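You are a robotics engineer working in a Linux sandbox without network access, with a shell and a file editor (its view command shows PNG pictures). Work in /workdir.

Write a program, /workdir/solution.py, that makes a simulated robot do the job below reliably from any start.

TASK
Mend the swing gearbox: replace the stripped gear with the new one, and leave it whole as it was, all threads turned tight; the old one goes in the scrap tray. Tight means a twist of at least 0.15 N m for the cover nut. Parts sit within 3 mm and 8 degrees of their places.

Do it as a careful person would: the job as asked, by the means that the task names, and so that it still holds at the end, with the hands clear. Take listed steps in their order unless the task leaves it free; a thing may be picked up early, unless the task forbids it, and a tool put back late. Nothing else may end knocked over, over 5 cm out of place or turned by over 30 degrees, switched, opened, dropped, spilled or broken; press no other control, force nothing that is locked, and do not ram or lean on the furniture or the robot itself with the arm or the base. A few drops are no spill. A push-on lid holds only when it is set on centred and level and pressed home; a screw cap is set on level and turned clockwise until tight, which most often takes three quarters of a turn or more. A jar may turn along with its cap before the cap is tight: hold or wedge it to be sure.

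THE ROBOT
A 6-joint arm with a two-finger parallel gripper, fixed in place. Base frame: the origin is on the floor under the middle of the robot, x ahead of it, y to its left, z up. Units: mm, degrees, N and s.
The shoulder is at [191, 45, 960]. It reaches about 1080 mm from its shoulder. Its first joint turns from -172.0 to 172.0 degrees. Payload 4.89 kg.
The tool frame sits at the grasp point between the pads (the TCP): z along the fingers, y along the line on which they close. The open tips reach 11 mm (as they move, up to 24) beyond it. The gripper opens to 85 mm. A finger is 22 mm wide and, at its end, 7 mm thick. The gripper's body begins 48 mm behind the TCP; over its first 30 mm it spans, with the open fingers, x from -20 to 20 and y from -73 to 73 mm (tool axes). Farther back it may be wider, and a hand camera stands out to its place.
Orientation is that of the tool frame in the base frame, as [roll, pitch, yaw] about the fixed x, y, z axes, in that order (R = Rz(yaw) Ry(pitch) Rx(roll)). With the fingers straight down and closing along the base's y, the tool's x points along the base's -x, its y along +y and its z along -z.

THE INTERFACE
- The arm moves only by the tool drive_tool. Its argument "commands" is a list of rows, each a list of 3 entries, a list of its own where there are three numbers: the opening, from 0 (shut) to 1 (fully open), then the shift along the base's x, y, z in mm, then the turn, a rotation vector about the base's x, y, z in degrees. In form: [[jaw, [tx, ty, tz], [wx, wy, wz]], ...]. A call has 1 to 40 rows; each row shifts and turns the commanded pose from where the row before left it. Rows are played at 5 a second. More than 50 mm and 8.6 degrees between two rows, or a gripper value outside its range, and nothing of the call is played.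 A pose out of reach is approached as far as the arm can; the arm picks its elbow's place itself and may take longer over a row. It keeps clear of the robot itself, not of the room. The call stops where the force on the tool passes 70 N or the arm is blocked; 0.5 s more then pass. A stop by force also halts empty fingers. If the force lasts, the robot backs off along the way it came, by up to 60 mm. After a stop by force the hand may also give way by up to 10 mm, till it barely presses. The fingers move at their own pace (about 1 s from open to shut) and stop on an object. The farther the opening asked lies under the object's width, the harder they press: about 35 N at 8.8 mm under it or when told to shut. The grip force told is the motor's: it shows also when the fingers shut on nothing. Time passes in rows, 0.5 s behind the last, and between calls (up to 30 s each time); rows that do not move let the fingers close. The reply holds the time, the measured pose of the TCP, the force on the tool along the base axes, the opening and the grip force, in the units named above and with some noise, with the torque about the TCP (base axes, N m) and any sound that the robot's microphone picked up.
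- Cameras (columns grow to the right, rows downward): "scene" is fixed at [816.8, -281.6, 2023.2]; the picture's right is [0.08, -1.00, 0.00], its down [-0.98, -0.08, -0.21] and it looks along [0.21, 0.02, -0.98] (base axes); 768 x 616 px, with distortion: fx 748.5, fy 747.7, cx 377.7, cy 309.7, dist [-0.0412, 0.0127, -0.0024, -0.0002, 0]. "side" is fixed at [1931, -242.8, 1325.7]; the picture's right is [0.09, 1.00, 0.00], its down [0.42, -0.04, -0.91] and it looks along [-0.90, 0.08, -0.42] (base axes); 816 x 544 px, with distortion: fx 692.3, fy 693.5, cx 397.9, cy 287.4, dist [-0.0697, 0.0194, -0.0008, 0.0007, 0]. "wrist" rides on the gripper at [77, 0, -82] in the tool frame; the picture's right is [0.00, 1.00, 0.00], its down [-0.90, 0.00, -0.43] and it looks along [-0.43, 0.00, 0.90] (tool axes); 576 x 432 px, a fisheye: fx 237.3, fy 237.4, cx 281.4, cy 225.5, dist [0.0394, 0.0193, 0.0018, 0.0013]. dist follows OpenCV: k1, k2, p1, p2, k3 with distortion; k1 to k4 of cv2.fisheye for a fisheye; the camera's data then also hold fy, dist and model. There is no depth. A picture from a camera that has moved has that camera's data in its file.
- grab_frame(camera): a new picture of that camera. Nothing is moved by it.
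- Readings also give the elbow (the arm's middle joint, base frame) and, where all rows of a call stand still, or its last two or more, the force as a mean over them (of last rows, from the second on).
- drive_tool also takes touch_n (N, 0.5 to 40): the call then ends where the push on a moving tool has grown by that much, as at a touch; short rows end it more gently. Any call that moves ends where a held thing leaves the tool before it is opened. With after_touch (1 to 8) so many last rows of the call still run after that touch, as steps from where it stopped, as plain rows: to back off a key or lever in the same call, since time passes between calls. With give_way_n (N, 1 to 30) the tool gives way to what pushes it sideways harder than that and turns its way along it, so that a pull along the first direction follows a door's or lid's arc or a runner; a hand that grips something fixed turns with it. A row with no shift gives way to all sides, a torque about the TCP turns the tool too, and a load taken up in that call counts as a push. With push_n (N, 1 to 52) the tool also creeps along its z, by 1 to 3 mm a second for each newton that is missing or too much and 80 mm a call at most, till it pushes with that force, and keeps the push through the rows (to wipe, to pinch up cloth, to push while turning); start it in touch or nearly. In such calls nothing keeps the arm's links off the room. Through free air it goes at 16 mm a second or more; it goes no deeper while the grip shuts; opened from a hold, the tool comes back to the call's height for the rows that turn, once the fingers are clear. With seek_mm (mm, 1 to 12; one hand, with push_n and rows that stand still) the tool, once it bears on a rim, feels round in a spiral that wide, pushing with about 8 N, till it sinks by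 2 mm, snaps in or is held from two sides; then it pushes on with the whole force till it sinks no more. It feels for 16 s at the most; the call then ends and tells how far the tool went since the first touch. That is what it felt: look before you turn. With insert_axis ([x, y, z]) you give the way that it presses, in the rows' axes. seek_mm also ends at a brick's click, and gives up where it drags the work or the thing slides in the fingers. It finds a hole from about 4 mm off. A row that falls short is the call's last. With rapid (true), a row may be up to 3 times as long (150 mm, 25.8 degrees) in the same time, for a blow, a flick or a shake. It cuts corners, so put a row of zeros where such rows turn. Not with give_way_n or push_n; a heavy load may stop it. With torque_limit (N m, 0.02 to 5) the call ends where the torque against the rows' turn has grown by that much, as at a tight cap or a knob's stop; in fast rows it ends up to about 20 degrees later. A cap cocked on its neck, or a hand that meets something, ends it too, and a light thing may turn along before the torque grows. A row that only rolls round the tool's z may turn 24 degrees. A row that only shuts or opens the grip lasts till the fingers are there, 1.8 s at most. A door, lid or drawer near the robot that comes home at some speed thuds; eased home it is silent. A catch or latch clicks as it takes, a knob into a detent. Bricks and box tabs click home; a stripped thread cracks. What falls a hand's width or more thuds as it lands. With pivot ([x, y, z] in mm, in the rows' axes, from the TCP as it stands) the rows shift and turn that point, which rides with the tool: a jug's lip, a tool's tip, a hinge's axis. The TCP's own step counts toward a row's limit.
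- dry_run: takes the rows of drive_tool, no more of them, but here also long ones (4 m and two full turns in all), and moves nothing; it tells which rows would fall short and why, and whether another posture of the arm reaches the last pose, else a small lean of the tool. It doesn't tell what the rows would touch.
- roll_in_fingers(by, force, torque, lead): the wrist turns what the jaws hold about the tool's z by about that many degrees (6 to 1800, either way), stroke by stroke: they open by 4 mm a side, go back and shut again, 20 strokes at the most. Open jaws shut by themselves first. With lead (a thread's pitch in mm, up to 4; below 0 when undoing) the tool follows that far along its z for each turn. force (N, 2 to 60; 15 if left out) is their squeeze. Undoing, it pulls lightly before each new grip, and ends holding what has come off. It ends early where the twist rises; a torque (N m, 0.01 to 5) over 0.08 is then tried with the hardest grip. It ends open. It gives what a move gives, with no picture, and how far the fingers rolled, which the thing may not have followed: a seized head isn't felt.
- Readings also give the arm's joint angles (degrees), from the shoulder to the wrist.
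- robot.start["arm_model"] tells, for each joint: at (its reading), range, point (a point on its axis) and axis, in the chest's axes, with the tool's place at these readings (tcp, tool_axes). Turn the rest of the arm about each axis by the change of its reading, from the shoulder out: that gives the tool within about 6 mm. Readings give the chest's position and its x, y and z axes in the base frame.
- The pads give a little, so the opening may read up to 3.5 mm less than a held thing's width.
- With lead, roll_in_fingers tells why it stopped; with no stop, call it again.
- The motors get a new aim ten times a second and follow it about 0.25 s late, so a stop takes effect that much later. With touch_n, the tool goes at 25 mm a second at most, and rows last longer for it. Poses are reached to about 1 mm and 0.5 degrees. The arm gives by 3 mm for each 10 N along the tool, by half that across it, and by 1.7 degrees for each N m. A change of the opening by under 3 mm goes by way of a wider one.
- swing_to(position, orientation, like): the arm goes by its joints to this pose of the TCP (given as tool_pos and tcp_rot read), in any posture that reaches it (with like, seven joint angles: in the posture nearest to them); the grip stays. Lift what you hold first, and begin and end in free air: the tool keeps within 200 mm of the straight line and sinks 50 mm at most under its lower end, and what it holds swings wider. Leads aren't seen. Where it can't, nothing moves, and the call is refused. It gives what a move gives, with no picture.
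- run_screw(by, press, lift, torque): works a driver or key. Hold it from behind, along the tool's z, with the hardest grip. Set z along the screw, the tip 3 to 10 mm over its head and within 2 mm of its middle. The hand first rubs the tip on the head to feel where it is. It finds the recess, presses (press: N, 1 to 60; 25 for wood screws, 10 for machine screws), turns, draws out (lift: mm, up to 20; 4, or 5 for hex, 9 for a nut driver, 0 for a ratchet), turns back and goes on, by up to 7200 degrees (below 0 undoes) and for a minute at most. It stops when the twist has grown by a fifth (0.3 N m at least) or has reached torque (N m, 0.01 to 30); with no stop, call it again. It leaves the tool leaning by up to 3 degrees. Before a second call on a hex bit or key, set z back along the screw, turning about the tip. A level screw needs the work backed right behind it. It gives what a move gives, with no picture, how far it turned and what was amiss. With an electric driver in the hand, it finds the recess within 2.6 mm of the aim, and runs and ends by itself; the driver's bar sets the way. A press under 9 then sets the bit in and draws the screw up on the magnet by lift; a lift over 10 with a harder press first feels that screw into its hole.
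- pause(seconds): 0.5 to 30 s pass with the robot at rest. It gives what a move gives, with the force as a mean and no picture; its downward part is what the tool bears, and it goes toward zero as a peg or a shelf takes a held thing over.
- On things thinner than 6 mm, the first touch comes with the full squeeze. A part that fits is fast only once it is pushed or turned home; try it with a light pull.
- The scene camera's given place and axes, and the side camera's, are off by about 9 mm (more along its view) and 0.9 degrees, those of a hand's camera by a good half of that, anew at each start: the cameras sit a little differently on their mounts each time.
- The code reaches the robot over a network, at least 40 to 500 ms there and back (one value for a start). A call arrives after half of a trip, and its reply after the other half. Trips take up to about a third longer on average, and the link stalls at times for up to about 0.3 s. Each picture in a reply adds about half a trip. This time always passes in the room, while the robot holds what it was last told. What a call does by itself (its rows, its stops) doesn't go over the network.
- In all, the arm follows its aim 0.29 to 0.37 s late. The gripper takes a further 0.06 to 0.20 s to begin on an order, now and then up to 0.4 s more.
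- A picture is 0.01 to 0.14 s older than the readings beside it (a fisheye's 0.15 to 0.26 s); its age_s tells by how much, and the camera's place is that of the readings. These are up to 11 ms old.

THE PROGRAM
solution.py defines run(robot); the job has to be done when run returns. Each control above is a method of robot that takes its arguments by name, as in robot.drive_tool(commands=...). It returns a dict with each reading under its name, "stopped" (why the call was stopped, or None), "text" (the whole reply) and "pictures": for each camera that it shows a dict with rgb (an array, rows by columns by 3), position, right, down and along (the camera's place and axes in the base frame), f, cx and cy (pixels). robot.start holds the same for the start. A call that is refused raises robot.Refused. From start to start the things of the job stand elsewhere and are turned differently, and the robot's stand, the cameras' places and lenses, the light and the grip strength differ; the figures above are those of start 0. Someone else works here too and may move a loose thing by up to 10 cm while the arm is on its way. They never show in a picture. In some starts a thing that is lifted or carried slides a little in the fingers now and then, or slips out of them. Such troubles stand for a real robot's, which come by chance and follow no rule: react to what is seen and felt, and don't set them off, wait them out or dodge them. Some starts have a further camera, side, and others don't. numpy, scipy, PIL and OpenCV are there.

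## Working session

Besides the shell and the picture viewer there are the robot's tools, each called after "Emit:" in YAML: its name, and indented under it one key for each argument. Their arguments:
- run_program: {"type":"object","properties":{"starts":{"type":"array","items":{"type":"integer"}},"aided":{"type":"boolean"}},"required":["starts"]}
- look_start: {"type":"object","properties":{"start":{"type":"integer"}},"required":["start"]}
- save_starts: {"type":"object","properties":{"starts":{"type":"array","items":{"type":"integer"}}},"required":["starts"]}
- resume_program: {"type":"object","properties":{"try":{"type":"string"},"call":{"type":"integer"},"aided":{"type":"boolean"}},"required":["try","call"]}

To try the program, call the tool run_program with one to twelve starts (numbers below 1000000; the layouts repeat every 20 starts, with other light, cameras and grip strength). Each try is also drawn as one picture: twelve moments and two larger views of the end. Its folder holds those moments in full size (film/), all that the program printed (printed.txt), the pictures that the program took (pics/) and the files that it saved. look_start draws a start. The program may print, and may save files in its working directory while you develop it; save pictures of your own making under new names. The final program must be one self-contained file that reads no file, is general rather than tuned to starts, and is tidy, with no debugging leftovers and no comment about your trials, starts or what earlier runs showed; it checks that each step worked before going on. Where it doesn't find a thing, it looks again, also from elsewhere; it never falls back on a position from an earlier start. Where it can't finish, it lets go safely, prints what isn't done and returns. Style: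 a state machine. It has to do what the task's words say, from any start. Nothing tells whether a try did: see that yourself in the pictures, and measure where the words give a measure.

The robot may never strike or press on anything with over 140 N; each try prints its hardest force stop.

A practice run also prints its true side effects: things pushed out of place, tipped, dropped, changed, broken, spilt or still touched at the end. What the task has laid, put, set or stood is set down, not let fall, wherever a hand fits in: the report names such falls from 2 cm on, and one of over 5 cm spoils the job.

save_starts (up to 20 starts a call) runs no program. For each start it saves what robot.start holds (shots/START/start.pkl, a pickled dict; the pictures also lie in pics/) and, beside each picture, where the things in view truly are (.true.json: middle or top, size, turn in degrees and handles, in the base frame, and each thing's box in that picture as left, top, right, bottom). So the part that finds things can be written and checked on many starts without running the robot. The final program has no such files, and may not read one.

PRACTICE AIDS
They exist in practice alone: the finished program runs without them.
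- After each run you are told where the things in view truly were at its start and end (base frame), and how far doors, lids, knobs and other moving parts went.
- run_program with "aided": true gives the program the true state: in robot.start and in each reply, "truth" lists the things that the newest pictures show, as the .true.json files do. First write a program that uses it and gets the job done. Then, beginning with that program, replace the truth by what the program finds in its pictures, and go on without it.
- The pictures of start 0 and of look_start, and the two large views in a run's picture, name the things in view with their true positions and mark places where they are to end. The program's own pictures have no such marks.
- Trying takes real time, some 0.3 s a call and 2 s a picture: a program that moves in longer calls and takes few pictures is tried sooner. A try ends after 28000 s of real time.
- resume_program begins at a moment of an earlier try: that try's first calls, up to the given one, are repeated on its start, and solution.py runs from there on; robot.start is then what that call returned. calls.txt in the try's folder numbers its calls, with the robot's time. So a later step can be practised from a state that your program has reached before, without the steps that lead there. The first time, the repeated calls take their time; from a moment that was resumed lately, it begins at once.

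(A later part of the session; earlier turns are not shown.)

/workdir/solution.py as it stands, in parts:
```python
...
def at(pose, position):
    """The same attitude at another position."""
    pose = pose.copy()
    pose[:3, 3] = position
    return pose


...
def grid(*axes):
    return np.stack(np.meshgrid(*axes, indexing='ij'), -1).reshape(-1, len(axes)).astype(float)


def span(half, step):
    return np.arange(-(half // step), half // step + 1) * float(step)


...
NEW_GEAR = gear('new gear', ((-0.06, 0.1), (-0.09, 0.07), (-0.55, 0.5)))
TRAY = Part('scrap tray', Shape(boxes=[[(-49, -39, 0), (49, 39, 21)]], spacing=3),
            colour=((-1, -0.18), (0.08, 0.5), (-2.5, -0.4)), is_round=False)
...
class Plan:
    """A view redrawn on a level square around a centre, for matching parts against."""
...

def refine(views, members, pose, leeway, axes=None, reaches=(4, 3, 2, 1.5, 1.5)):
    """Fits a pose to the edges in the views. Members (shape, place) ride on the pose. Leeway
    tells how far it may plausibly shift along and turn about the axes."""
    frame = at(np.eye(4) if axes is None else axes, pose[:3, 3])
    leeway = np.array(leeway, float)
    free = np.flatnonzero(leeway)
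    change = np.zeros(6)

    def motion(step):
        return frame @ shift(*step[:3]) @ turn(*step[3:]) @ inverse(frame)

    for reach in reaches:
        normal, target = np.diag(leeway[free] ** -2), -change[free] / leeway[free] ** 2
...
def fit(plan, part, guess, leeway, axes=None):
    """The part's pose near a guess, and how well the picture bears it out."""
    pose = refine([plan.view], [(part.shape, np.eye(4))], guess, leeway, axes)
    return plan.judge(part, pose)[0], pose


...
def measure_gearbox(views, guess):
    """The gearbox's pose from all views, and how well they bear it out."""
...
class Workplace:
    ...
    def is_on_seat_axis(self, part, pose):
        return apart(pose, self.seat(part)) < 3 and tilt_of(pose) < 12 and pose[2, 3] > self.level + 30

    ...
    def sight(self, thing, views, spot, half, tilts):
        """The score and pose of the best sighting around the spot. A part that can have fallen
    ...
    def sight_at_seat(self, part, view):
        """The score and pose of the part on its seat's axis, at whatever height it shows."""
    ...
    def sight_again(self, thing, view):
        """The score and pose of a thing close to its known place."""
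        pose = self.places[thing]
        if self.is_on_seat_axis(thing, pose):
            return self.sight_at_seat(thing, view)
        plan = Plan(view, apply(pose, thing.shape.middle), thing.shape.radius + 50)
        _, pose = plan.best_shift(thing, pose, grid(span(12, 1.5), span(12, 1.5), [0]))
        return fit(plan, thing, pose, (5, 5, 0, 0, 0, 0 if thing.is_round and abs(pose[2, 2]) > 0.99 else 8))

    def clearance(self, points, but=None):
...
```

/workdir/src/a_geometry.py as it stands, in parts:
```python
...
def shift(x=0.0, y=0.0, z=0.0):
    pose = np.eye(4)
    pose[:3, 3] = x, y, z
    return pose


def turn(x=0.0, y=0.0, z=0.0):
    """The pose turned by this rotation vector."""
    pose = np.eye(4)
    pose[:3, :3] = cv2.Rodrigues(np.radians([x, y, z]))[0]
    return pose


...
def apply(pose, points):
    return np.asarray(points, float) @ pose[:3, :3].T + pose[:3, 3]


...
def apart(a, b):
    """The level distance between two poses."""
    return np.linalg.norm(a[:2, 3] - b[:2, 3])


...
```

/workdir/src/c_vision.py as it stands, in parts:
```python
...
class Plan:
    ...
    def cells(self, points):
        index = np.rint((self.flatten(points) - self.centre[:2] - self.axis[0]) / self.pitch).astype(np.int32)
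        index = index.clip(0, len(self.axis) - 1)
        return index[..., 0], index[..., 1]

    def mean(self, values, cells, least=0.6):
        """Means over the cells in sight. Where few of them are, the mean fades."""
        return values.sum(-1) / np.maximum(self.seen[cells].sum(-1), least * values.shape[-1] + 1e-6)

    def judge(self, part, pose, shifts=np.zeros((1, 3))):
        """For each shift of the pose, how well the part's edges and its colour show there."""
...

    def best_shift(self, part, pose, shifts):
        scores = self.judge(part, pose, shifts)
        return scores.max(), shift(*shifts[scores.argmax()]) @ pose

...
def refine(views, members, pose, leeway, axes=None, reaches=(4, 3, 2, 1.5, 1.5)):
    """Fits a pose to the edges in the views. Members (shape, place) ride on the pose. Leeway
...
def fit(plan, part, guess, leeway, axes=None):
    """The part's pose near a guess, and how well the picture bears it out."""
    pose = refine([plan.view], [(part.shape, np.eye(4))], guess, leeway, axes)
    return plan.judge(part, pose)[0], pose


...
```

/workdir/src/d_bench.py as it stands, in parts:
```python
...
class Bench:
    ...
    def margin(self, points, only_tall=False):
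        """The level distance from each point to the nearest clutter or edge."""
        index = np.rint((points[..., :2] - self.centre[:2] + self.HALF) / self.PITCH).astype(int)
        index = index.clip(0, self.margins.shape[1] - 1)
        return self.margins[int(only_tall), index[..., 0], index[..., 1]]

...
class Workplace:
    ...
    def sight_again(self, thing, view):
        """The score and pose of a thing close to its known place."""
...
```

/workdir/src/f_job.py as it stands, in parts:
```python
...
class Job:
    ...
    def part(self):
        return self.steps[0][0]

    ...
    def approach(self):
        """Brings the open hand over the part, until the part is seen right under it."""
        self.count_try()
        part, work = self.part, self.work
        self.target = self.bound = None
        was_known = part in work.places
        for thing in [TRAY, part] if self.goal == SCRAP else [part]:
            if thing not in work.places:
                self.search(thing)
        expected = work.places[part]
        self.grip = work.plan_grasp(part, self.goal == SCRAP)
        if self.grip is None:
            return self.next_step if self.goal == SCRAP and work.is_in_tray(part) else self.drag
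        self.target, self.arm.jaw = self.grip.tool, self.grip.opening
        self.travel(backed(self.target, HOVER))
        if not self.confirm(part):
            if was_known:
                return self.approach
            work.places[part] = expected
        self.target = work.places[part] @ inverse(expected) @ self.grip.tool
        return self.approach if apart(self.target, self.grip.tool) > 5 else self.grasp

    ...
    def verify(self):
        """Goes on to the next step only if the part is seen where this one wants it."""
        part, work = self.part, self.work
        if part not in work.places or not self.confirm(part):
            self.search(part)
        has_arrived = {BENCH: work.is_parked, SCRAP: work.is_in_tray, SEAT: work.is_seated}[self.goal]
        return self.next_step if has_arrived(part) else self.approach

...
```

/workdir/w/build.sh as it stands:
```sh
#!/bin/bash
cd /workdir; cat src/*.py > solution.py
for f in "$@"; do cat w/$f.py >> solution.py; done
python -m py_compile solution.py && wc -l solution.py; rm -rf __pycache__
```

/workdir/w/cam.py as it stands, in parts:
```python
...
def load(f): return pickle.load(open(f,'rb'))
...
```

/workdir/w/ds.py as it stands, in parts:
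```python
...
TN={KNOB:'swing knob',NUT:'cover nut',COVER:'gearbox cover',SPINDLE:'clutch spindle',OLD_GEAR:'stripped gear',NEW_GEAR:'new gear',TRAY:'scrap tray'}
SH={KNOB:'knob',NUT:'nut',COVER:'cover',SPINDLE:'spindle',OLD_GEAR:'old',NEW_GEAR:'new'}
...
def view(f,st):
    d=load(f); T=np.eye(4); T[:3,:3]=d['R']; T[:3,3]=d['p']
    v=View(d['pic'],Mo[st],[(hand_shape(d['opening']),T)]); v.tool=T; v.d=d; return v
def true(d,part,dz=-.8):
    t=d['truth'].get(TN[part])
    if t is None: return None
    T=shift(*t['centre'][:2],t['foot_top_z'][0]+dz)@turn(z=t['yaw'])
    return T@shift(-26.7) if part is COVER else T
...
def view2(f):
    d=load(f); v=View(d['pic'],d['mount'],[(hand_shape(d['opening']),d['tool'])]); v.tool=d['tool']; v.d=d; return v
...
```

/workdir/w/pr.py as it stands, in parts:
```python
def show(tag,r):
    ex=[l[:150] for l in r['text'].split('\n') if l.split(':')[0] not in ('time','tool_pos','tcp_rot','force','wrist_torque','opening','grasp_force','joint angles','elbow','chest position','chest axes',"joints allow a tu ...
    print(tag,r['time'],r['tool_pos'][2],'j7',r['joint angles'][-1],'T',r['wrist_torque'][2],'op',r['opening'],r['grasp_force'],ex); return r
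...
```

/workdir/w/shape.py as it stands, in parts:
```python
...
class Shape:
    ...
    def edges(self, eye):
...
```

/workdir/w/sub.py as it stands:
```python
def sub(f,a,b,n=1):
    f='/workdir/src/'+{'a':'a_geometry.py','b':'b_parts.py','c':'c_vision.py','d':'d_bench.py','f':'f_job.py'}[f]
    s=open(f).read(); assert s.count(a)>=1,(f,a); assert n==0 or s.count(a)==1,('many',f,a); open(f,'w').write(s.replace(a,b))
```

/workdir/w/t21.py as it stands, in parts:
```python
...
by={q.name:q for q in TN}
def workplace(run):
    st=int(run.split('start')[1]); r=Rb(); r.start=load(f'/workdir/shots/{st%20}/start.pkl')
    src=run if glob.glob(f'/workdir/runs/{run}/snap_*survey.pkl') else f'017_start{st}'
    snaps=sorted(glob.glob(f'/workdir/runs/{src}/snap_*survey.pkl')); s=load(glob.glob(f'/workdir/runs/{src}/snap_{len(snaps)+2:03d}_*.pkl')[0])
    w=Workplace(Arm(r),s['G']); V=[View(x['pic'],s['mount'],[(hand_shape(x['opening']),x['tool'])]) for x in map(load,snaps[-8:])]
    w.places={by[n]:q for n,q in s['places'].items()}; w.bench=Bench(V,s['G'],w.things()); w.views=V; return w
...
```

View /workdir/w/m.png

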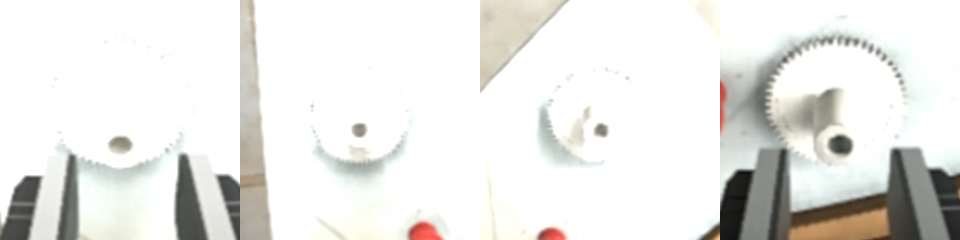

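```bash
cd /workdir/w; python - <<'E'
from sub import sub
sub('c','''    def best_shift(self, part, pose, shifts):
''','''    def washed_out(self, part, pose):
        """The share of the part's edges that lie in blown-out white, where none could show."""
        points, _ = part.shape.edges(pose, self.view.eye)
        return (cv2.erode(self.rgb.min(2), np.ones((3, 3)))[self.cells(points)] > 248).mean()

    def best_shift(self, part, pose, shifts):
''')
sub('c','''    """The part's pose near a guess, and how well the picture bears it out."""
    pose = refine([plan.view], [(part.shape, np.eye(4))], guess, leeway, axes)
    return plan.judge(part, pose)[0], pose
''','''    """The part's pose near a guess, and how well the picture bears it out, as far as it can."""
    pose = refine([plan.view], [(part.shape, np.eye(4))], guess, leeway, axes)
    return plan.judge(part, pose)[0] / max(1 - 1.3 * plan.washed_out(part, pose), 0.35), pose
''')
sub('f','''            work.places[part] = expected
        self.target =''','''            work.places[part] = expected
            work.doubted.append(expected)
        self.target =''')
E
python - <<'E'
from t21 import *
for run in ('050_start290','050_start261','050_start113','043_start63','050_start246','050_start201','038_start21','050_start226'):
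    w=workplace(run); pos=[]; neg=[]
    for f in sorted(glob.glob(f'/workdir/runs/{run}/snap_*approach.pkl')+glob.glob(f'/workdir/runs/{run}/snap_*verify.pkl')):
        v=view2(f); part=by[v.d['part']]; T=true(v.d,part)
        if T is None or v.d['truth'][TN[part]]['tilt']>5 or T[2,3]>770 or v.tool[2,3]>835 or apart(v.tool,T)>30: continue
        w.places={part:T}; s,P=w.sight_again(part,v); pos.append((round(float(s),2),SH[part],round(float(apart(P,T)),1)))
        for d in (25,45,70):
            for a in range(0,360,90):
                w.places={part:shift(*apply(turn(z=a+d),(d,0,0)))@T}; s,P=w.sight_again(part,v)
                if apart(P,T)>3: neg.append((round(float(s),2),SH[part],d))
    print(run,sorted(pos)[:3],'| neg',len(neg),sum(n[0]>.43 for n in neg),sorted(neg)[-3:])
E
```

```text
050_start290 [(0.58, 'new', 1.4), (0.74, 'old', 0.5), (0.78, 'new', 0.3)] | neg 132 5 [(0.5, 'new', 25), (0.58, 'cover', 70), (0.7, 'cover', 45)]
050_start261 [(0.76, 'old', 0.5), (0.87, 'cover', 0.8), (0.93, 'new', 0.6)] | neg 96 10 [(0.71, 'cover', 70), (0.83, 'cover', 70), (0.85, 'cover', 45)]
050_start113 [(0.78, 'old', 0.0), (0.8, 'new', 0.8), (0.86, 'new', 0.2)] | neg 156 10 [(0.63, 'cover', 25), (0.7, 'cover', 45), (0.74, 'cover', 45)]
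043_start63 [(0.43, 'nut', 0.2), (0.46, 'nut', 0.3), (0.47, 'nut', 0.3)] | neg 300 23 [(0.71, 'cover', 25), (0.73, 'cover', 25), (0.79, 'new', 45)]
050_start246 [(0.78, 'old', 0.9), (0.86, 'new', 0.3), (0.94, 'knob', 1.1)] | neg 96 1 [(0.42, 'cover', 25), (0.43, 'cover', 25), (0.47, 'cover', 25)]
050_start201 [(0.77, 'old', 0.4), (0.9, 'nut', 0.8), (0.91, 'new', 0.4)] | neg 96 6 [(0.7, 'cover', 25), (0.73, 'cover', 25), (0.78, 'cover', 25)]
038_start21 [(0.78, 'old', 0.5), (0.81, 'new', 0.6), (0.98, 'cover', 0.2)] | neg 96 5 [(0.62, 'cover', 25), (0.66, 'cover', 25), (0.78, 'cover', 25)]
050_start226 [(0.74, 'old', 0.6), (0.81, 'cover', 0.2), (0.9, 'knob', 0.5)] | neg 96 0 [(0.38, 'cover', 25), (0.39, 'cover', 25), (0.43, 'new', 25)]
```

```bash
cd /workdir/w; cat > t24.py <<'E'
from t21 import *
import ds
rec=[]
def fit2(plan,part,guess,leeway,axes=None):
    pose=refine([plan.view],[(part.shape,np.eye(4))],guess,leeway,axes)
    return (plan.judge(part,pose)[0],plan.washed_out(part,pose)),pose
ds.fit=fit2
for run in ('050_start290','050_start261','050_start113','043_start63','050_start246','050_start201','038_start21','050_start226','050_start204','050_start295'):
    w=workplace(run)
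    for f in sorted(glob.glob(f'/workdir/runs/{run}/snap_*approach.pkl')+glob.glob(f'/workdir/runs/{run}/snap_*verify.pkl')):
        v=view2(f); part=by[v.d['part']]; T=true(v.d,part)
        if T is None or v.d['truth'][TN[part]]['tilt']>5 or T[2,3]>770 or v.tool[2,3]>835 or apart(v.tool,T)>30: continue
        for d,a in [(0,0)]+list(itertools.product((25,45,70),range(0,360,90))):
            w.places={part:shift(*apply(turn(z=a+d),(d,0,0)))@T}
            if d and w.bench.margin(apply(w.places[part],part.shape.middle))<5: continue
            s,P=w.sight_again(part,v)
            if d==0 or apart(P,T)>3: rec.append((run,SH[part],d,*s,apart(P,w.places[part])))
pickle.dump(rec,open('rec24.pkl','wb'))
for name in SH.values():
    R=np.array([r[2:] for r in rec if r[1]==name]); pos,neg=R[R[:,0]==0],R[R[:,0]>0]; b=lambda X:X[:,1]/np.maximum(1-1.3*X[:,2],.35)
    c=lambda X:(X[:,1]>.43)|((b(X)>.43)&(X[:,3]<3))
    print(name,'pos',len(pos),'rejected plain/boost/near',(pos[:,1]<.43).sum(),(b(pos)<.43).sum(),(~c(pos)).sum(),'min %.2f'%pos[:,1].min(),'| neg',len(neg),'accepted',(neg[:,1]>.43).sum(),(b(neg)>.43).sum(),c(neg).sum(),'max %.2f'%neg[:,1].max())
E
python t24.py
```

```text
knob pos 21 rejected plain/boost/near 0 0 0 min 0.89 | neg 225 accepted 0 0 0 max 0.40
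nut pos 31 rejected plain/boost/near 6 1 1 min 0.30 | neg 291 accepted 0 0 0 max 0.39
cover pos 20 rejected plain/boost/near 0 0 0 min 0.49 | neg 220 accepted 6 42 6 max 0.50Traceback (most recent call last):
  File "/workdir/w/t24.py", line 20, in <module>
    R=np.array([r[2:] for r in rec if r[1]==name]); pos,neg=R[R[:,0]==0],R[R[:,0]>0]; b=lambda X:X[:,1]/np.maximum(1-1.3*X[:,2],.35)
                                                              ~^^^^^
IndexError: too many indices for array: array is 1-dimensional, but 2 were indexed
```

```bash
cd /workdir/w; python - <<'E'
import pickle,numpy as np
rec=pickle.load(open('rec24.pkl','rb'))
for name in 'old','new':
    R=np.array([r[2:] for r in rec if r[1]==name]); pos,neg=R[R[:,0]==0],R[R[:,0]>0]; b=lambda X:X[:,1]/np.maximum(1-1.3*X[:,2],.35)
    c=lambda X:(X[:,1]>.43)|((b(X)>.43)&(X[:,3]<3))
    print(name,'pos',len(pos),'rejected plain/boost/near',(pos[:,1]<.43).sum(),(b(pos)<.43).sum(),(~c(pos)).sum(),'min %.2f'%pos[:,1].min(),'| neg',len(neg),'accepted',(neg[:,1]>.43).sum(),(b(neg)>.43).sum(),c(neg).sum(),'max %.2f'%neg[:,1].max())
print([(r[2],round(float(r[3]),2),round(float(r[5]))) for r in rec if r[2] and r[3]>.43])
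E
grep -n "fit(" ../src/*.py
```

```text
old pos 15 rejected plain/boost/near 0 0 0 min 0.72 | neg 155 accepted 0 1 0 max 0.34
new pos 21 rejected plain/boost/near 1 0 0 min 0.20 | neg 234 accepted 0 18 0 max 0.42
[(45, 0.5, 7), (45, 0.5, 7), (25, 0.47, 12), (25, 0.48, 12), (25, 0.44, 12), (25, 0.45, 12)]
../src/c_vision.py:199:def fit(plan, part, guess, leeway, axes=None):
../src/d_bench.py:253:        score, pose = fit(plan, part, pose, (0.5, 0.5, 3, 0, 0, 0))
../src/d_bench.py:264:        return fit(plan, thing, pose, (5, 5, 0, 0, 0, 0 if thing.is_round and abs(pose[2, 2]) > 0.99 else 8))
```

```bash
cd /workdir/w; python - <<'E'
from sub import sub
sub('c','''def fit(plan, part, guess, leeway, axes=None):
    """The part's pose near a guess, and how well the picture bears it out, as far as it can."""
    pose = refine([plan.view], [(part.shape, np.eye(4))], guess, leeway, axes)
    return plan.judge(part, pose)[0] / max(1 - 1.3 * plan.washed_out(part, pose), 0.35), pose
''','''def fit(plan, part, guess, leeway):
    """The part's pose near a guess, and how well the picture bears it out."""
    pose = refine([plan.view], [(part.shape, np.eye(4))], guess, leeway)
    return plan.judge(part, pose)[0], pose
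''')
sub('c',"def refine(views, members, pose, leeway, axes=None, reaches","def refine(views, members, pose, leeway, reaches")
sub('c',"shift along and turn about the axes.","shift along and turn about the base's axes.")
sub('c',"    frame = at(np.eye(4) if axes is None else axes, pose[:3, 3])\n","    frame = shift(*pose[:3, 3])\n")
sub('d','''        """The score and pose of a thing close to its known place."""
        pose = self.places[thing]
        if self.is_on_seat_axis(thing, pose):
            return self.sight_at_seat(thing, view)
        plan = Plan(view, apply(pose, thing.shape.middle), thing.shape.radius + 50)
        _, pose = plan.best_shift(thing, pose, grid(span(12, 1.5), span(12, 1.5), [0]))
        return fit(plan, thing, pose, (5, 5, 0, 0, 0, 0 if thing.is_round and abs(pose[2, 2]) > 0.99 else 8))
''','''        """The score and pose of a thing close to its known place. Right at that place, edges
        that are lost in glare do not count against it."""
        place = self.places[thing]
        if self.is_on_seat_axis(thing, place):
            return self.sight_at_seat(thing, view)
        plan = Plan(view, apply(place, thing.shape.middle), thing.shape.radius + 50)
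        _, pose = plan.best_shift(thing, place, grid(span(12, 1.5), span(12, 1.5), [0]))
        score, pose = fit(plan, thing, pose, (5, 5, 0, 0, 0, 0 if thing.is_round and abs(pose[2, 2]) > 0.99 else 8))
        if apart(pose, place) < 3:
            score /= max(1 - 1.3 * plan.washed_out(thing, pose), 0.35)
        return score, pose
''')
E
python - <<'E'
from t21 import *
w=workplace('050_start290'); v=view2(glob.glob('/workdir/runs/050_start290/snap_038*')[0]); w.places[NEW_GEAR]=v.d['places']['new gear']; print(w.sight_again(NEW_GEAR,v)[0])
print(w.sight(TRAY,w.views,apply(w.gearbox,(30,0,0)),250,[0])[0],measure_gearbox(w.views,w.gearbox)[0])
E
./build.sh; grep -c "truth\|pickle" ../solution.py
```

```text
0.5593836694220572
0.8504333226488903 0.9252539518307618
1549 solution.py
0
```

Emit:
run_program:
  starts: [300,301,302,303,304,305,306,307,308,309,310,313]

```text
start 300: the program ran to its end; ended at 861 s after 270 calls; force stops 0; side effects: none; picture: runs/052_start300/film.png
truly, at the start (base frame, mm): new gear middle [804.0, -396.0, 774.0], turned -167.0 degrees; clutch spindle middle [809.0, -231.0, 829.0], turned 45.0 degrees; gearbox cover middle [828.0, -212.0, 828.0], turned 45.0 degrees; cover nut middle [858.0, -182.0, 837.0], turned 45.0 degrees; swing knob middle [809.0, -231.0, 855.0], turned 45.0 degrees; scrap top [932.0, -127.0, 764.0], turned 118.0 degrees; woven basket middle [620.0, 52.0, 809.0], turned -135.0 degrees; insulating tape middle [601.0, -134.0, 769.0], turned -135.0 degrees; cream fan top cover middle [403.0, 75.0, 817.0], turned -65.0 degrees; cream fan stator middle [403.0, 75.0, 837.0], turned -65.0 degrees; cream fan bottom cover middle [403.0, 75.0, 778.0], turned -65.0 degrees; wire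 brush middle [810.0, -60.0, 780.0], turned -138.0 degrees; paint brush middle [792.0, 14.0, 768.0], turned -127.0 degrees
truly, at the end (base frame, mm): new gear middle [828.0, -211.0, 818.0], turned -161.0 degrees; clutch spindle middle [809.0, -231.0, 829.0], turned 14.0 degrees; gearbox cover middle [827.0, -212.0, 828.0], turned 45.0 degrees; cover nut middle [858.0, -182.0, 837.0], turned -44.0 degrees; swing knob middle [809.0, -231.0, 855.0], turned 45.0 degrees; stripped gear middle [934.0, -125.0, 778.0], turned 45.0 degrees; scrap top [932.0, -127.0, 764.0], turned 118.0 degrees; wire brush middle [810.0, -60.0, 780.0], turned -138.0 degrees; scrap tray middle [932.0, -127.0, 771.0], turned 118.0 degrees; insulating tape middle [601.0, -134.0, 769.0], turned -135.0 degrees; paint brush middle [792.0, 14.0, 768.0], turned -127.0 degrees; woven basket middle [620.0, 52.0, 809.0], turned -135.0 degrees
truly, parts that move: tare key slides from 0 (shut) to 2 (open) mm: -0 at the start, -0 to -0 on the way, -0 at the end
The knob is on the bench.
The cover nut is on the bench.
The cover is on the bench.
The clutch spindle is on the bench.
The stripped gear is in the scrap tray.
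The new gear is at its seat.
The clutch spindle is not seen where it was.
The clutch spindle is at its seat.
The cover is at its seat.
The cover nut is at its seat.
The knob is at its seat.
The gearbox is mended.

start 301: the program ran to its end; ended at 899 s after 295 calls; force stops 0; side effects: none; picture: runs/052_start301/film.png
truly, at the start (base frame, mm): new gear middle [831.0, -193.0, 774.0], turned 103.0 degrees; clutch spindle middle [738.0, -160.0, 829.0], turned 45.0 degrees; gearbox cover middle [757.0, -141.0, 828.0], turned 45.0 degrees; cover nut middle [787.0, -111.0, 837.0], turned 45.0 degrees; swing knob middle [738.0, -160.0, 855.0], turned 45.0 degrees; scrap top [882.0, -51.0, 764.0], turned 48.0 degrees; insulating tape middle [530.0, -64.0, 769.0], turned -135.0 degrees; woven basket middle [549.0, 122.0, 809.0], turned -135.0 degrees; wire brush middle [739.0, 11.0, 780.0], turned -138.0 degrees; paint brush middle [721.0, 85.0, 768.0], turned -127.0 degrees; cream fan top cover middle [332.0, 146.0, 817.0], turned -65.0 degrees; cream fan stator middle [332.0, 146.0, 837.0], turned -65.0 degrees
truly, at the end (base frame, mm): new gear middle [758.0, -141.0, 818.0], turned 105.0 degrees; clutch spindle middle [738.0, -160.0, 829.0], turned 6.0 degrees; gearbox cover middle [758.0, -141.0, 828.0], turned 45.0 degrees; cover nut middle [787.0, -111.0, 837.0], turned -32.0 degrees; swing knob middle [738.0, -160.0, 855.0], turned 38.0 degrees; stripped gear middle [883.0, -49.0, 778.0], turned 45.0 degrees; scrap top [882.0, -51.0, 764.0], turned 48.0 degrees; wire brush middle [739.0, 11.0, 780.0], turned -138.0 degrees; scrap tray middle [882.0, -51.0, 771.0], turned 48.0 degrees; insulating tape middle [530.0,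 -64.0, 769.0], turned -135.0 degrees; paint brush middle [721.0, 85.0, 768.0], turned -127.0 degrees; woven basket middle [549.0, 122.0, 809.0], turned -135.0 degrees
truly, parts that move: tare key slides from 0 (shut) to 2 (open) mm: -0 at the start, -0 to -0 on the way, -0 at the end
The knob is on the bench.
The cover nut is on the bench.
The cover slipped.
The cover is on the bench.
The clutch spindle is on the bench.
The stripped gear is in the scrap tray.
The new gear is at its seat.
The clutch spindle is not seen where it was.
The clutch spindle is at its seat.
The cover is at its seat.
The cover nut is at its seat.
The knob is at its seat.
The gearbox is mended.

start 302: the program ran to its end; ended at 739 s after 247 calls; force stops 0; side effects: none; picture: runs/052_start302/film.png
truly, at the start (base frame, mm): new gear middle [688.0, 372.0, 774.0], turned 66.0 degrees; gearbox cover middle [585.0, 386.0, 828.0], turned 90.0 degrees; cover nut middle [585.0, 428.0, 837.0], turned 90.0 degrees; swing knob middle [585.0, 358.0, 855.0], turned 90.0 degrees; scrap top [570.0, 519.0, 764.0], turned -99.0 degrees
truly, at the end (base frame, mm): new gear middle [585.0, 386.0, 818.0], turned 66.0 degrees; gearbox cover middle [585.0, 385.0, 828.0], turned 90.0 degrees; cover nut middle [585.0, 428.0, 837.0], turned 68.0 degrees; swing knob middle [585.0, 358.0, 855.0], turned 91.0 degrees; stripped gear middle [571.0, 521.0, 778.0], turned 90.0 degrees; scrap top [570.0, 519.0, 764.0], turned -99.0 degrees; wire brush middle [465.0, 480.0, 780.0], turned -93.0 degrees; scrap tray middle [570.0, 519.0, 771.0], turned -99.0 degrees; insulating tape middle [370.0, 280.0, 769.0], turned -90.0 degrees; paint brush middle [400.0, 520.0, 768.0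], turned -82.0 degrees; woven basket middle [252.0, 425.0, 809.0], turned -90.0 degrees
truly, parts that move: tare key slides from 0 (shut) to 2 (open) mm: -0 at the start, -0 to -0 on the way, -0 at the end
The knob is on the bench.
The cover nut is on the bench.
The cover is on the bench.
The clutch spindle is on the bench.
The stripped gear is in the scrap tray.
The new gear is at its seat.
The clutch spindle is at its seat.
The cover is at its seat.
The cover nut is at its seat.
The knob is at its seat.
The gearbox is mended.

start 303: the program ran to its end; ended at 676 s after 255 calls; force stops 0; side effects: none; picture: runs/052_start303/film.png
truly, at the start (base frame, mm): new gear middle [346.0, -638.0, 774.0], turned 161.0 degrees; gearbox cover middle [386.0, -535.0, 828.0], turned 0.0 degrees; cover nut middle [428.0, -535.0, 837.0], turned 0.0 degrees; swing knob middle [359.0, -535.0, 855.0], turned 0.0 degrees; scrap top [537.0, -560.0, 764.0], turned 3.0 degrees; wire brush middle [480.0, -415.0, 780.0], turned 177.0 degrees; insulating tape middle [280.0, -320.0, 769.0], turned 180.0 degrees; scrap tray middle [537.0, -560.0, 771.0], turned 3.0 degrees; paint brush middle [520.0, -350.0, 768.0], turned -172.0 degrees; woven basket middle [425.0, -202.0, 809.0], turned 180.0 degrees
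truly, at the end (base frame, mm): new gear middle [334.0, -672.0, 774.0], turned 148.0 degrees; clutch spindle middle [359.0, -535.0, 829.0], turned 0.0 degrees; gearbox cover middle [385.0, -535.0, 828.0], turned 0.0 degrees; cover nut middle [357.0, -661.0, 773.0], turned -66.0 degrees; swing knob middle [280.0, -648.0, 771.0], turned 45.0 degrees; scrap top [537.0, -560.0, 764.0], turned 3.0 degrees; scrap tray middle [537.0, -560.0, 771.0], turned 3.0 degrees; wire brush middle [481.0, -415.0, 780.0], turned 177.0 degrees; insulating tape middle [280.0, -320.0, 769.0], turned 180.0 degrees; paint brush middle [520.0, -350.0, 768.0], turned -172.0 degrees
truly, parts that move: tare key slides from 0 (shut) to 2 (open) mm: -0 at the start, -0 to -0 on the way, -0 at the end; turn counter turns from 0 (shut) to 360 (open) degrees: 0 at the start, 0 to 0 on the way, 0 at the end
The knob is on the bench.
The cover nut slipped.
The hand did not get through.
The hand did not get through.
Stopping: too many tries.
Not done: the cover nut on the bench.
Not done: the cover on the bench.
Not done: the clutch spindle on the bench.
Not done: the stripped gear in the scrap tray.
Not done: the new gear at its seat.
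Not done: the clutch spindle at its seat.
Not done: the cover at its seat.
Not done: the cover nut at its seat.
Not done: the knob at its seat.

start 304: the program ran to its end; ended at 750 s after 248 calls; force stops 0; side effects: none; picture: runs/052_start304/film.png
truly, at the start (base frame, mm): new gear middle [764.0, -330.0, 774.0], turned 2.0 degrees; clutch spindle middle [773.0, -195.0, 829.0], turned 45.0 degrees; gearbox cover middle [792.0, -176.0, 828.0], turned 45.0 degrees; cover nut middle [822.0, -146.0, 837.0], turned 45.0 degrees; swing knob middle [773.0, -195.0, 855.0], turned 45.0 degrees; scrap top [897.0, -90.0, 764.0], turned -71.0 degrees; woven basket middle [585.0, 87.0, 809.0], turned -135.0 degrees; insulating tape middle [566.0, -99.0, 769.0], turned -135.0 degrees; cream fan top cover middle [368.0, 110.0, 817.0], turned -65.0 degrees; cream fan stator middle [368.0, 110.0, 837.0], turned -65.0 degrees; wire brush middle [774.0, -25.0, 780.0], turned -138.0 degrees; cream fan bottom cover middle [368.0, 110.0, 778.0], turned -65.0 degrees; paint brush middle [757.0, 50.0, 768.0], turned -127.0 degrees; steel mesh middle [693.0, 226.0, 762.0], turned -135.0 degrees; steel bush middle [471.0, 293.0, 770.0], turned -135.0 degrees; winding wire spool middle [597.0, 335.0, 787.0], turned -135.0 degrees
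truly, at the end (base frame, mm): new gear middle [793.0, -175.0, 818.0], turned -59.0 degrees; clutch spindle middle [774.0, -195.0, 829.0], turned 45.0 degrees; gearbox cover middle [792.0, -176.0, 828.0], turned 45.0 degrees; cover nut middle [822.0, -146.0, 837.0], turned 19.0 degrees; swing knob middle [774.0, -195.0, 855.0], turned 45.0 degrees; stripped gear middle [897.0, -90.0, 778.0], turned 37.0 degrees; scrap top [897.0, -90.0, 764.0], turned -71.0 degrees; wire brush middle [774.0, -25.0, 780.0], turned -138.0 degrees; scrap tray middle [897.0, -90.0, 771.0], turned -71.0 degrees; insulating tape middle [566.0, -99.0, 769.0], turned -135.0 degrees; paint brush middle [757.0, 50.0, 768.0], turned -127.0 degrees; woven basket middle [585.0, 87.0, 809.0], turned -135.0 degrees
truly, parts that move: tare key slides from 0 (shut) to 2 (open) mm: -0 at the start, -0 to -0 on the way, -0 at the end; top drawer slides from 0 (shut) to 340 (open) mm: 12 at the start, 12 to 12 on the way, 12 at the end
The knob is on the bench.
The cover nut is on the bench.
The cover is on the bench.
The clutch spindle is on the bench.
The stripped gear is in the scrap tray.
The new gear is at its seat.
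The clutch spindle is at its seat.
The cover is at its seat.
The cover nut is at its seat.
The knob is at its seat.
The gearbox is mended.

start 305: the program ran to its end; ended at 723 s after 243 calls; force stops 0; side effects: none; picture: runs/052_start305/film.png
truly, at the start (base frame, mm): new gear middle [775.0, -346.0, 774.0], turned 84.0 degrees; gearbox cover middle [757.0, -212.0, 828.0], turned 45.0 degrees; cover nut middle [787.0, -182.0, 837.0], turned 45.0 degrees; swing knob middle [738.0, -231.0, 855.0], turned 45.0 degrees; scrap top [882.0, -122.0, 764.0], turned 48.0 degrees; insulating tape middle [530.0, -134.0, 769.0], turned -135.0 degrees; woven basket middle [549.0, 52.0, 809.0], turned -135.0 degrees; wire brush middle [739.0, -60.0, 780.0], turned -138.0 degrees; cream fan top cover middle [332.0, 75.0, 817.0], turned -65.0 degrees; cream fan stator middle [332.0, 75.0, 837.0], turned -65.0 degrees; cream fan bottom cover middle [332.0, 75.0, 778.0], turned -65.0 degrees; paint brush middle [721.0, 14.0, 768.0], turned -127.0 degrees
truly, at the end (base frame, mm): new gear middle [758.0, -211.0, 818.0], turned 114.0 degrees; gearbox cover middle [757.0, -212.0, 828.0], turned 45.0 degrees; cover nut middle [787.0, -182.0, 837.0], turned -33.0 degrees; swing knob middle [738.0, -231.0, 855.0], turned 45.0 degrees; stripped gear middle [882.0, -121.0, 778.0], turned 45.0 degrees; scrap top [882.0, -122.0, 764.0], turned 48.0 degrees; wire brush middle [739.0, -60.0, 780.0], turned -138.0 degrees; scrap tray middle [882.0, -122.0, 771.0], turned 48.0 degrees; insulating tape middle [530.0, -134.0, 769.0], turned -135.0 degrees; paint brush middle [721.0, 14.0, 768.0], turned -127.0 degrees; woven basket middle [549.0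, 52.0, 809.0], turned -135.0 degrees
truly, parts that move: tare key slides from 0 (shut) to 2 (open) mm: -0 at the start, -0 to -0 on the way, -0 at the end
The knob is on the bench.
The cover nut is on the bench.
The cover is on the bench.
The clutch spindle is on the bench.
The stripped gear is in the scrap tray.
The new gear is at its seat.
The clutch spindle is at its seat.
The cover is at its seat.
The cover nut is at its seat.
The knob is at its seat.
The gearbox is mended.

start 306: the program ran to its end; ended at 866 s after 243 calls; force stops 0; side effects: none; picture: runs/052_start306/film.png
truly, at the start (base frame, mm): new gear middle [824.0, -220.0, 774.0], turned 21.0 degrees; gearbox cover middle [792.0, -106.0, 828.0], turned 45.0 degrees; cover nut middle [822.0, -76.0, 837.0], turned 45.0 degrees; swing knob middle [773.0, -125.0, 855.0], turned 45.0 degrees; scrap top [917.0, -16.0, 764.0], turned 48.0 degrees; woven basket middle [585.0, 158.0, 809.0], turned -135.0 degrees; paint brush middle [757.0, 120.0, 768.0], turned -127.0 degrees; wire brush middle [774.0, 46.0, 780.0], turned -138.0 degrees; steel mesh middle [693.0, 297.0, 762.0], turned -135.0 degrees; insulating tape middle [566.0, -28.0, 769.0], turned -135.0 degrees; cream fan top cover middle [368.0, 181.0, 817.0], turned -65.0 degrees; cream fan stator middle [368.0, 181.0, 837.0], turned -65.0 degrees; winding wire spool middle [597.0, 406.0, 787.0], turned -135.0 degrees; cream fan bottom cover middle [368.0, 181.0, 778.0], turned -65.0 degrees; bunch of burnt copper wire middle [773.0, 442.0, 879.0], turned -135.0 degrees; steel bush middle [471.0, 364.0, 770.0], turned -135.0 degrees
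truly, at the end (base frame, mm): new gear middle [793.0, -105.0, 818.0], turned -22.0 degrees; gearbox cover middle [792.0, -105.0, 828.0], turned 45.0 degrees; cover nut middle [822.0, -76.0, 837.0], turned 0.0 degrees; swing knob middle [774.0, -125.0, 855.0], turned 45.0 degrees; stripped gear middle [917.0, -16.0, 778.0], turned 45.0 degrees; scrap top [917.0, -16.0, 764.0], turned 48.0 degrees; wire brush middle [774.0, 46.0, 780.0], turned -138.0 degrees; scrap tray middle [917.0, -16.0, 771.0], turned 48.0 degrees; insulating tape middle [566.0, -28.0, 769.0], turned -135.0 degrees; paint brush middle [757.0, 120.0, 768.0], turned -127.0 degrees; woven basket middle [585.0, 158.0, 809.0], turned -135.0 degrees
truly, parts that move: tare key slides from 0 (shut) to 2 (open) mm: -0 at the start, -0 to -0 on the way, -0 at the end
The knob is on the bench.
The cover nut is on the bench.
The cover is on the bench.
The clutch spindle is on the bench.
The stripped gear is in the scrap tray.
The new gear is at its seat.
The clutch spindle is at its seat.
The cover is at its seat.
The cover nut is at its seat.
The knob is at its seat.
The gearbox is mended.

start 307: the program ran to its end; ended at 818 s after 254 calls; force stops 0; side effects: none; picture: runs/052_start307/film.png
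truly, at the start (base frame, mm): new gear middle [843.0, -148.0, 774.0], turned -19.0 degrees; gearbox cover middle [722.0, -106.0, 828.0], turned 45.0 degrees; cover nut middle [752.0, -76.0, 837.0], turned 45.0 degrees; swing knob middle [703.0, -125.0, 855.0], turned 45.0 degrees; scrap top [846.0, -16.0, 764.0], turned 48.0 degrees; woven basket middle [514.0, 158.0, 809.0], turned -135.0 degrees; paint brush middle [686.0, 120.0, 768.0], turned -127.0 degrees; wire brush middle [704.0, 46.0, 780.0], turned -138.0 degrees; steel mesh middle [622.0, 297.0, 762.0], turned -135.0 degrees; fan canopy middle [765.0, 320.0, 785.0], turned -135.0 degrees; insulating tape middle [495.0, -28.0, 769.0], turned -135.0 degrees; bunch of burnt copper wire middle [702.0, 442.0, 879.0], turned -135.0 degrees; turn counter middle [719.0, 424.0, 827.0], turned to 0.0 degrees (shut 0.0, open 360.0); bunch of burnt copper wire middle [676.0, 469.0, 879.0], turned 135.0 degrees; winder crank middle [700.0, 468.0, 867.0], turned to 0.0 degrees (shut 0.0, open 360.0); bunch of burnt copper wire middle [729.0, 469.0, 879.0], turned -45.0 degrees
truly, at the end (base frame, mm): new gear middle [722.0, -105.0, 818.0], turned -22.0 degrees; gearbox cover middle [722.0, -106.0, 828.0], turned 45.0 degrees; cover nut middle [752.0, -76.0, 837.0], turned 17.0 degrees; swing knob middle [703.0, -125.0, 855.0], turned 45.0 degrees; stripped gear middle [848.0, -15.0, 778.0], turned 45.0 degrees; scrap top [846.0, -16.0, 764.0], turned 48.0 degrees; wire brush middle [704.0, 46.0, 780.0], turned -138.0 degrees; scrap tray middle [846.0, -16.0, 771.0], turned 48.0 degrees; insulating tape middle [495.0, -28.0, 769.0], turned -135.0 degrees; paint brush middle [686.0, 120.0, 768.0], turned -127.0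 degrees; woven basket middle [514.0, 158.0, 809.0], turned -135.0 degrees
truly, parts that move: turn counter turns from 0 (shut) to 360 (open) degrees: 0 at the start, 0 to 0 on the way, 0 at the end; winder crank turns from 0 (shut) to 360 (open) degrees: 0 at the start, 0 to 0 on the way, 0 at the end; tare key slides from 0 (shut) to 2 (open) mm: -0 at the start, -0 to -0 on the way, -0 at the end
The knob is on the bench.
The cover nut is on the bench.
The cover is on the bench.
The clutch spindle is on the bench.
The stripped gear is in the scrap tray.
The new gear is at its seat.
The clutch spindle is at its seat.
The cover is at its seat.
The cover nut is at its seat.
The knob is at its seat.
The gearbox is mended.

start 308: the program ran to its end; ended at 709 s after 245 calls; force stops 0; side effects: none; picture: runs/052_start308/film.png
truly, at the start (base frame, mm): new gear middle [740.0, 243.0, 774.0], turned -168.0 degrees; gearbox cover middle [635.0, 385.0, 828.0], turned 90.0 degrees; cover nut middle [635.0, 428.0, 837.0], turned 90.0 degrees; swing knob middle [635.0, 358.0, 855.0], turned 90.0 degrees; scrap top [660.0, 537.0, 764.0], turned 93.0 degrees; insulating tape middle [420.0, 280.0, 769.0], turned -90.0 degrees; wire brush middle [515.0, 480.0, 780.0], turned -93.0 degrees
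truly, at the end (base frame, mm): new gear middle [635.0, 386.0, 818.0], turned 148.0 degrees; gearbox cover middle [635.0, 386.0, 828.0], turned 90.0 degrees; cover nut middle [635.0, 428.0, 837.0], turned 61.0 degrees; swing knob middle [635.0, 358.0, 855.0], turned 91.0 degrees; stripped gear middle [660.0, 538.0, 778.0], turned 90.0 degrees; scrap top [660.0, 537.0, 764.0], turned 93.0 degrees; wire brush middle [515.0, 480.0, 780.0], turned -93.0 degrees; scrap tray middle [660.0, 537.0, 771.0], turned 93.0 degrees; insulating tape middle [420.0, 280.0, 769.0], turned -90.0 degrees; paint brush middle [450.0, 520.0, 768.0], turned -82.0 degrees; woven basket middle [302.0, 425.0, 809.0], turned -90.0 degrees
truly, parts that move: tare key slides from 0 (shut) to 2 (open) mm: -0 at the start, -0 to -0 on the way, -0 at the end; top drawer slides from 0 (shut) to 340 (open) mm: 12 at the start, 12 to 12 on the way, 12 at the end
The knob is on the bench.
The cover nut is on the bench.
The cover is on the bench.
The clutch spindle is on the bench.
The stripped gear is in the scrap tray.
The new gear is at its seat.
The clutch spindle is at its seat.
The cover is at its seat.
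The cover nut is at its seat.
The knob is at its seat.
The gearbox is mended.

start 309: the program ran to its end; ended at 736 s after 249 calls; force stops 0; side effects: none; picture: runs/052_start309/film.png
truly, at the start (base frame, mm): new gear middle [809.0, -317.0, 774.0], turned -150.0 degrees; gearbox cover middle [757.0, -212.0, 828.0], turned 45.0 degrees; cover nut middle [787.0, -182.0, 837.0], turned 45.0 degrees; swing knob middle [738.0, -231.0, 855.0], turned 45.0 degrees; scrap top [849.0, -114.0, 764.0], turned -146.0 degrees; insulating tape middle [530.0, -134.0, 769.0], turned -135.0 degrees; cream fan top cover middle [332.0, 75.0, 817.0], turned -65.0 degrees; cream fan stator middle [332.0, 75.0, 837.0], turned -65.0 degrees; woven basket middle [549.0, 52.0, 809.0], turned -135.0 degrees
truly, at the end (base frame, mm): new gear middle [758.0, -211.0, 818.0], turned -154.0 degrees; gearbox cover middle [758.0, -212.0, 828.0], turned 45.0 degrees; cover nut middle [787.0, -182.0, 837.0], turned 2.0 degrees; swing knob middle [738.0, -231.0, 855.0], turned 45.0 degrees; stripped gear middle [850.0, -115.0, 778.0], turned 45.0 degrees; scrap top [849.0, -114.0, 764.0], turned -146.0 degrees; wire brush middle [739.0, -60.0, 780.0], turned -138.0 degrees; scrap tray middle [849.0, -114.0, 771.0], turned -146.0 degrees; insulating tape middle [530.0, -134.0, 769.0], turned -135.0 degrees; paint brush middle [721.0, 14.0, 768.0], turned -127.0 degrees; woven basket middle [549.0, 52.0, 809.0], turned -135.0 degrees
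truly, parts that move: tare key slides from 0 (shut) to 2 (open) mm: -0 at the start, -0 to -0 on the way, -0 at the end
The knob is on the bench.
The cover nut is on the bench.
The cover is on the bench.
The clutch spindle is on the bench.
The stripped gear is in the scrap tray.
The new gear is at its seat.
The clutch spindle is at its seat.
The cover is at its seat.
The cover nut is at its seat.
The knob is at its seat.
The gearbox is mended.

start 310: the program ran to its end; ended at 807 s after 261 calls; force stops 0; side effects: none; picture: runs/052_start310/film.png
truly, at the start (base frame, mm): new gear middle [784.0, -296.0, 774.0], turned -168.0 degrees; gearbox cover middle [792.0, -106.0, 828.0], turned 45.0 degrees; cover nut middle [822.0, -76.0, 837.0], turned 45.0 degrees; swing knob middle [773.0, -125.0, 855.0], turned 45.0 degrees; scrap top [884.0, -165.0, 764.0], turned 140.0 degrees; woven basket middle [585.0, 158.0, 809.0], turned -135.0 degrees; cream fan top cover middle [368.0, 181.0, 817.0], turned -65.0 degrees; cream fan stator middle [368.0, 181.0, 837.0], turned -65.0 degrees; insulating tape middle [566.0, -28.0, 769.0], turned -135.0 degrees; cream fan bottom cover middle [368.0, 181.0, 778.0], turned -65.0 degrees; wire brush middle [774.0, 46.0, 780.0], turned -138.0 degrees; paint brush middle [757.0, 120.0, 768.0], turned -127.0 degrees; steel mesh middle [693.0, 297.0, 762.0], turned -135.0 degrees; steel bush middle [471.0, 364.0, 770.0], turned -135.0 degrees; winding wire spool middle [597.0, 406.0, 787.0], turned -135.0 degrees
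truly, at the end (base frame, mm): new gear middle [793.0, -105.0, 818.0], turned -164.0 degrees; gearbox cover middle [792.0, -105.0, 828.0], turned 45.0 degrees; cover nut middle [822.0, -76.0, 837.0], turned -14.0 degrees; swing knob middle [773.0, -125.0, 855.0], turned 56.0 degrees; stripped gear middle [885.0, -165.0, 778.0], turned 45.0 degrees; scrap top [884.0, -165.0, 764.0], turned 140.0 degrees; scrap tray middle [884.0, -165.0, 771.0], turned 140.0 degrees; wire brush middle [774.0, 46.0, 780.0], turned -138.0 degrees; insulating tape middle [566.0, -28.0, 769.0], turned -135.0 degrees; paint brush middle [757.0, 120.0, 768.0], turned -127.0 degrees; woven basket middle [585.0, 158.0, 809.0], turned -135.0 degrees
truly, parts that move: tare key slides from 0 (shut) to 2 (open) mm: -0 at the start, -0 to -0 on the way, -0 at the end
The knob is on the bench.
The cover nut is on the bench.
The cover is on the bench.
The clutch spindle is on the bench.
The stripped gear is in the scrap tray.
The new gear is at its seat.
The clutch spindle slipped.
The clutch spindle is at its seat.
The cover is at its seat.
The cover nut is at its seat.
The knob is at its seat.
The gearbox is mended.

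start 313: the program ran to its end; ended at 878 s after 283 calls; force stops 0; side effects: none; picture: runs/052_start313/film.png
truly, at the start (base frame, mm): new gear middle [958.0, -203.0, 774.0], turned 47.0 degrees; gearbox cover middle [898.0, -141.0, 828.0], turned 45.0 degrees; cover nut middle [928.0, -111.0, 837.0], turned 45.0 degrees; swing knob middle [879.0, -160.0, 855.0], turned 45.0 degrees; scrap top [1023.0, -51.0, 764.0], turned 48.0 degrees
truly, at the end (base frame, mm): new gear middle [899.0, -140.0, 818.0], turned 47.0 degrees; gearbox cover middle [898.0, -141.0, 828.0], turned 45.0 degrees; cover nut middle [928.0, -111.0, 837.0], turned 20.0 degrees; swing knob middle [880.0, -160.0, 855.0], turned 45.0 degrees; stripped gear middle [1023.0, -50.0, 778.0], turned 15.0 degrees; scrap top [1023.0, -51.0, 764.0], turned 48.0 degrees; wire brush middle [880.0, 11.0, 780.0], turned -138.0 degrees; scrap tray middle [1023.0, -51.0, 771.0], turned 48.0 degrees; insulating tape middle [672.0, -64.0, 769.0], turned -135.0 degrees; paint brush middle [863.0, 85.0, 768.0], turned -127.0 degrees; woven basket middle [691.0, 122.0, 809.0], turned -135.0 degrees
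truly, parts that move: tare key slides from 0 (shut) to 2 (open) mm: -0 at the start, -0 to -0 on the way, -0 at the end; top drawer slides from 0 (shut) to 340 (open) mm: 12 at the start, 12 to 12 on the way, 12 at the end
The knob is on the bench.
The cover nut is on the bench.
The cover is on the bench.
The clutch spindle is on the bench.
The stripped gear is in the scrap tray.
The new gear is at its seat.
The clutch spindle is at its seat.
The cover is at its seat.
The cover nut is at its seat.
The knob is at its seat.
The gearbox is mended.
```

```bash
cd /workdir; cmp solution.py runs/052_start300/solution.py && echo same; ls runs | tail -15; ls runs/052_start303; cat runs/052_start303/printed.txt; wc -l runs/052_start303/calls.txt; ls runs/052_start303/pics | wc -l
```

```text
same
050_start295
051_start286
051_start35
052_start300
052_start301
052_start302
052_start303
052_start304
052_start305
052_start306
052_start307
052_start308
052_start309
052_start310
052_start313
calls.txt
film
film.png
pics
printed.txt
solution.py
The knob is on the bench.
The cover nut slipped.
The hand did not get through.
The hand did not get through.
Stopping: too many tries.
Not done: the cover nut on the bench.
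Not done: the cover on the bench.
Not done: the clutch spindle on the bench.
Not done: the stripped gear in the scrap tray.
Not done: the new gear at its seat.
Not done: the clutch spindle at its seat.
Not done: the cover at its seat.
Not done: the cover nut at its seat.
Not done: the knob at its seat.
255 runs/052_start303/calls.txt
176
```

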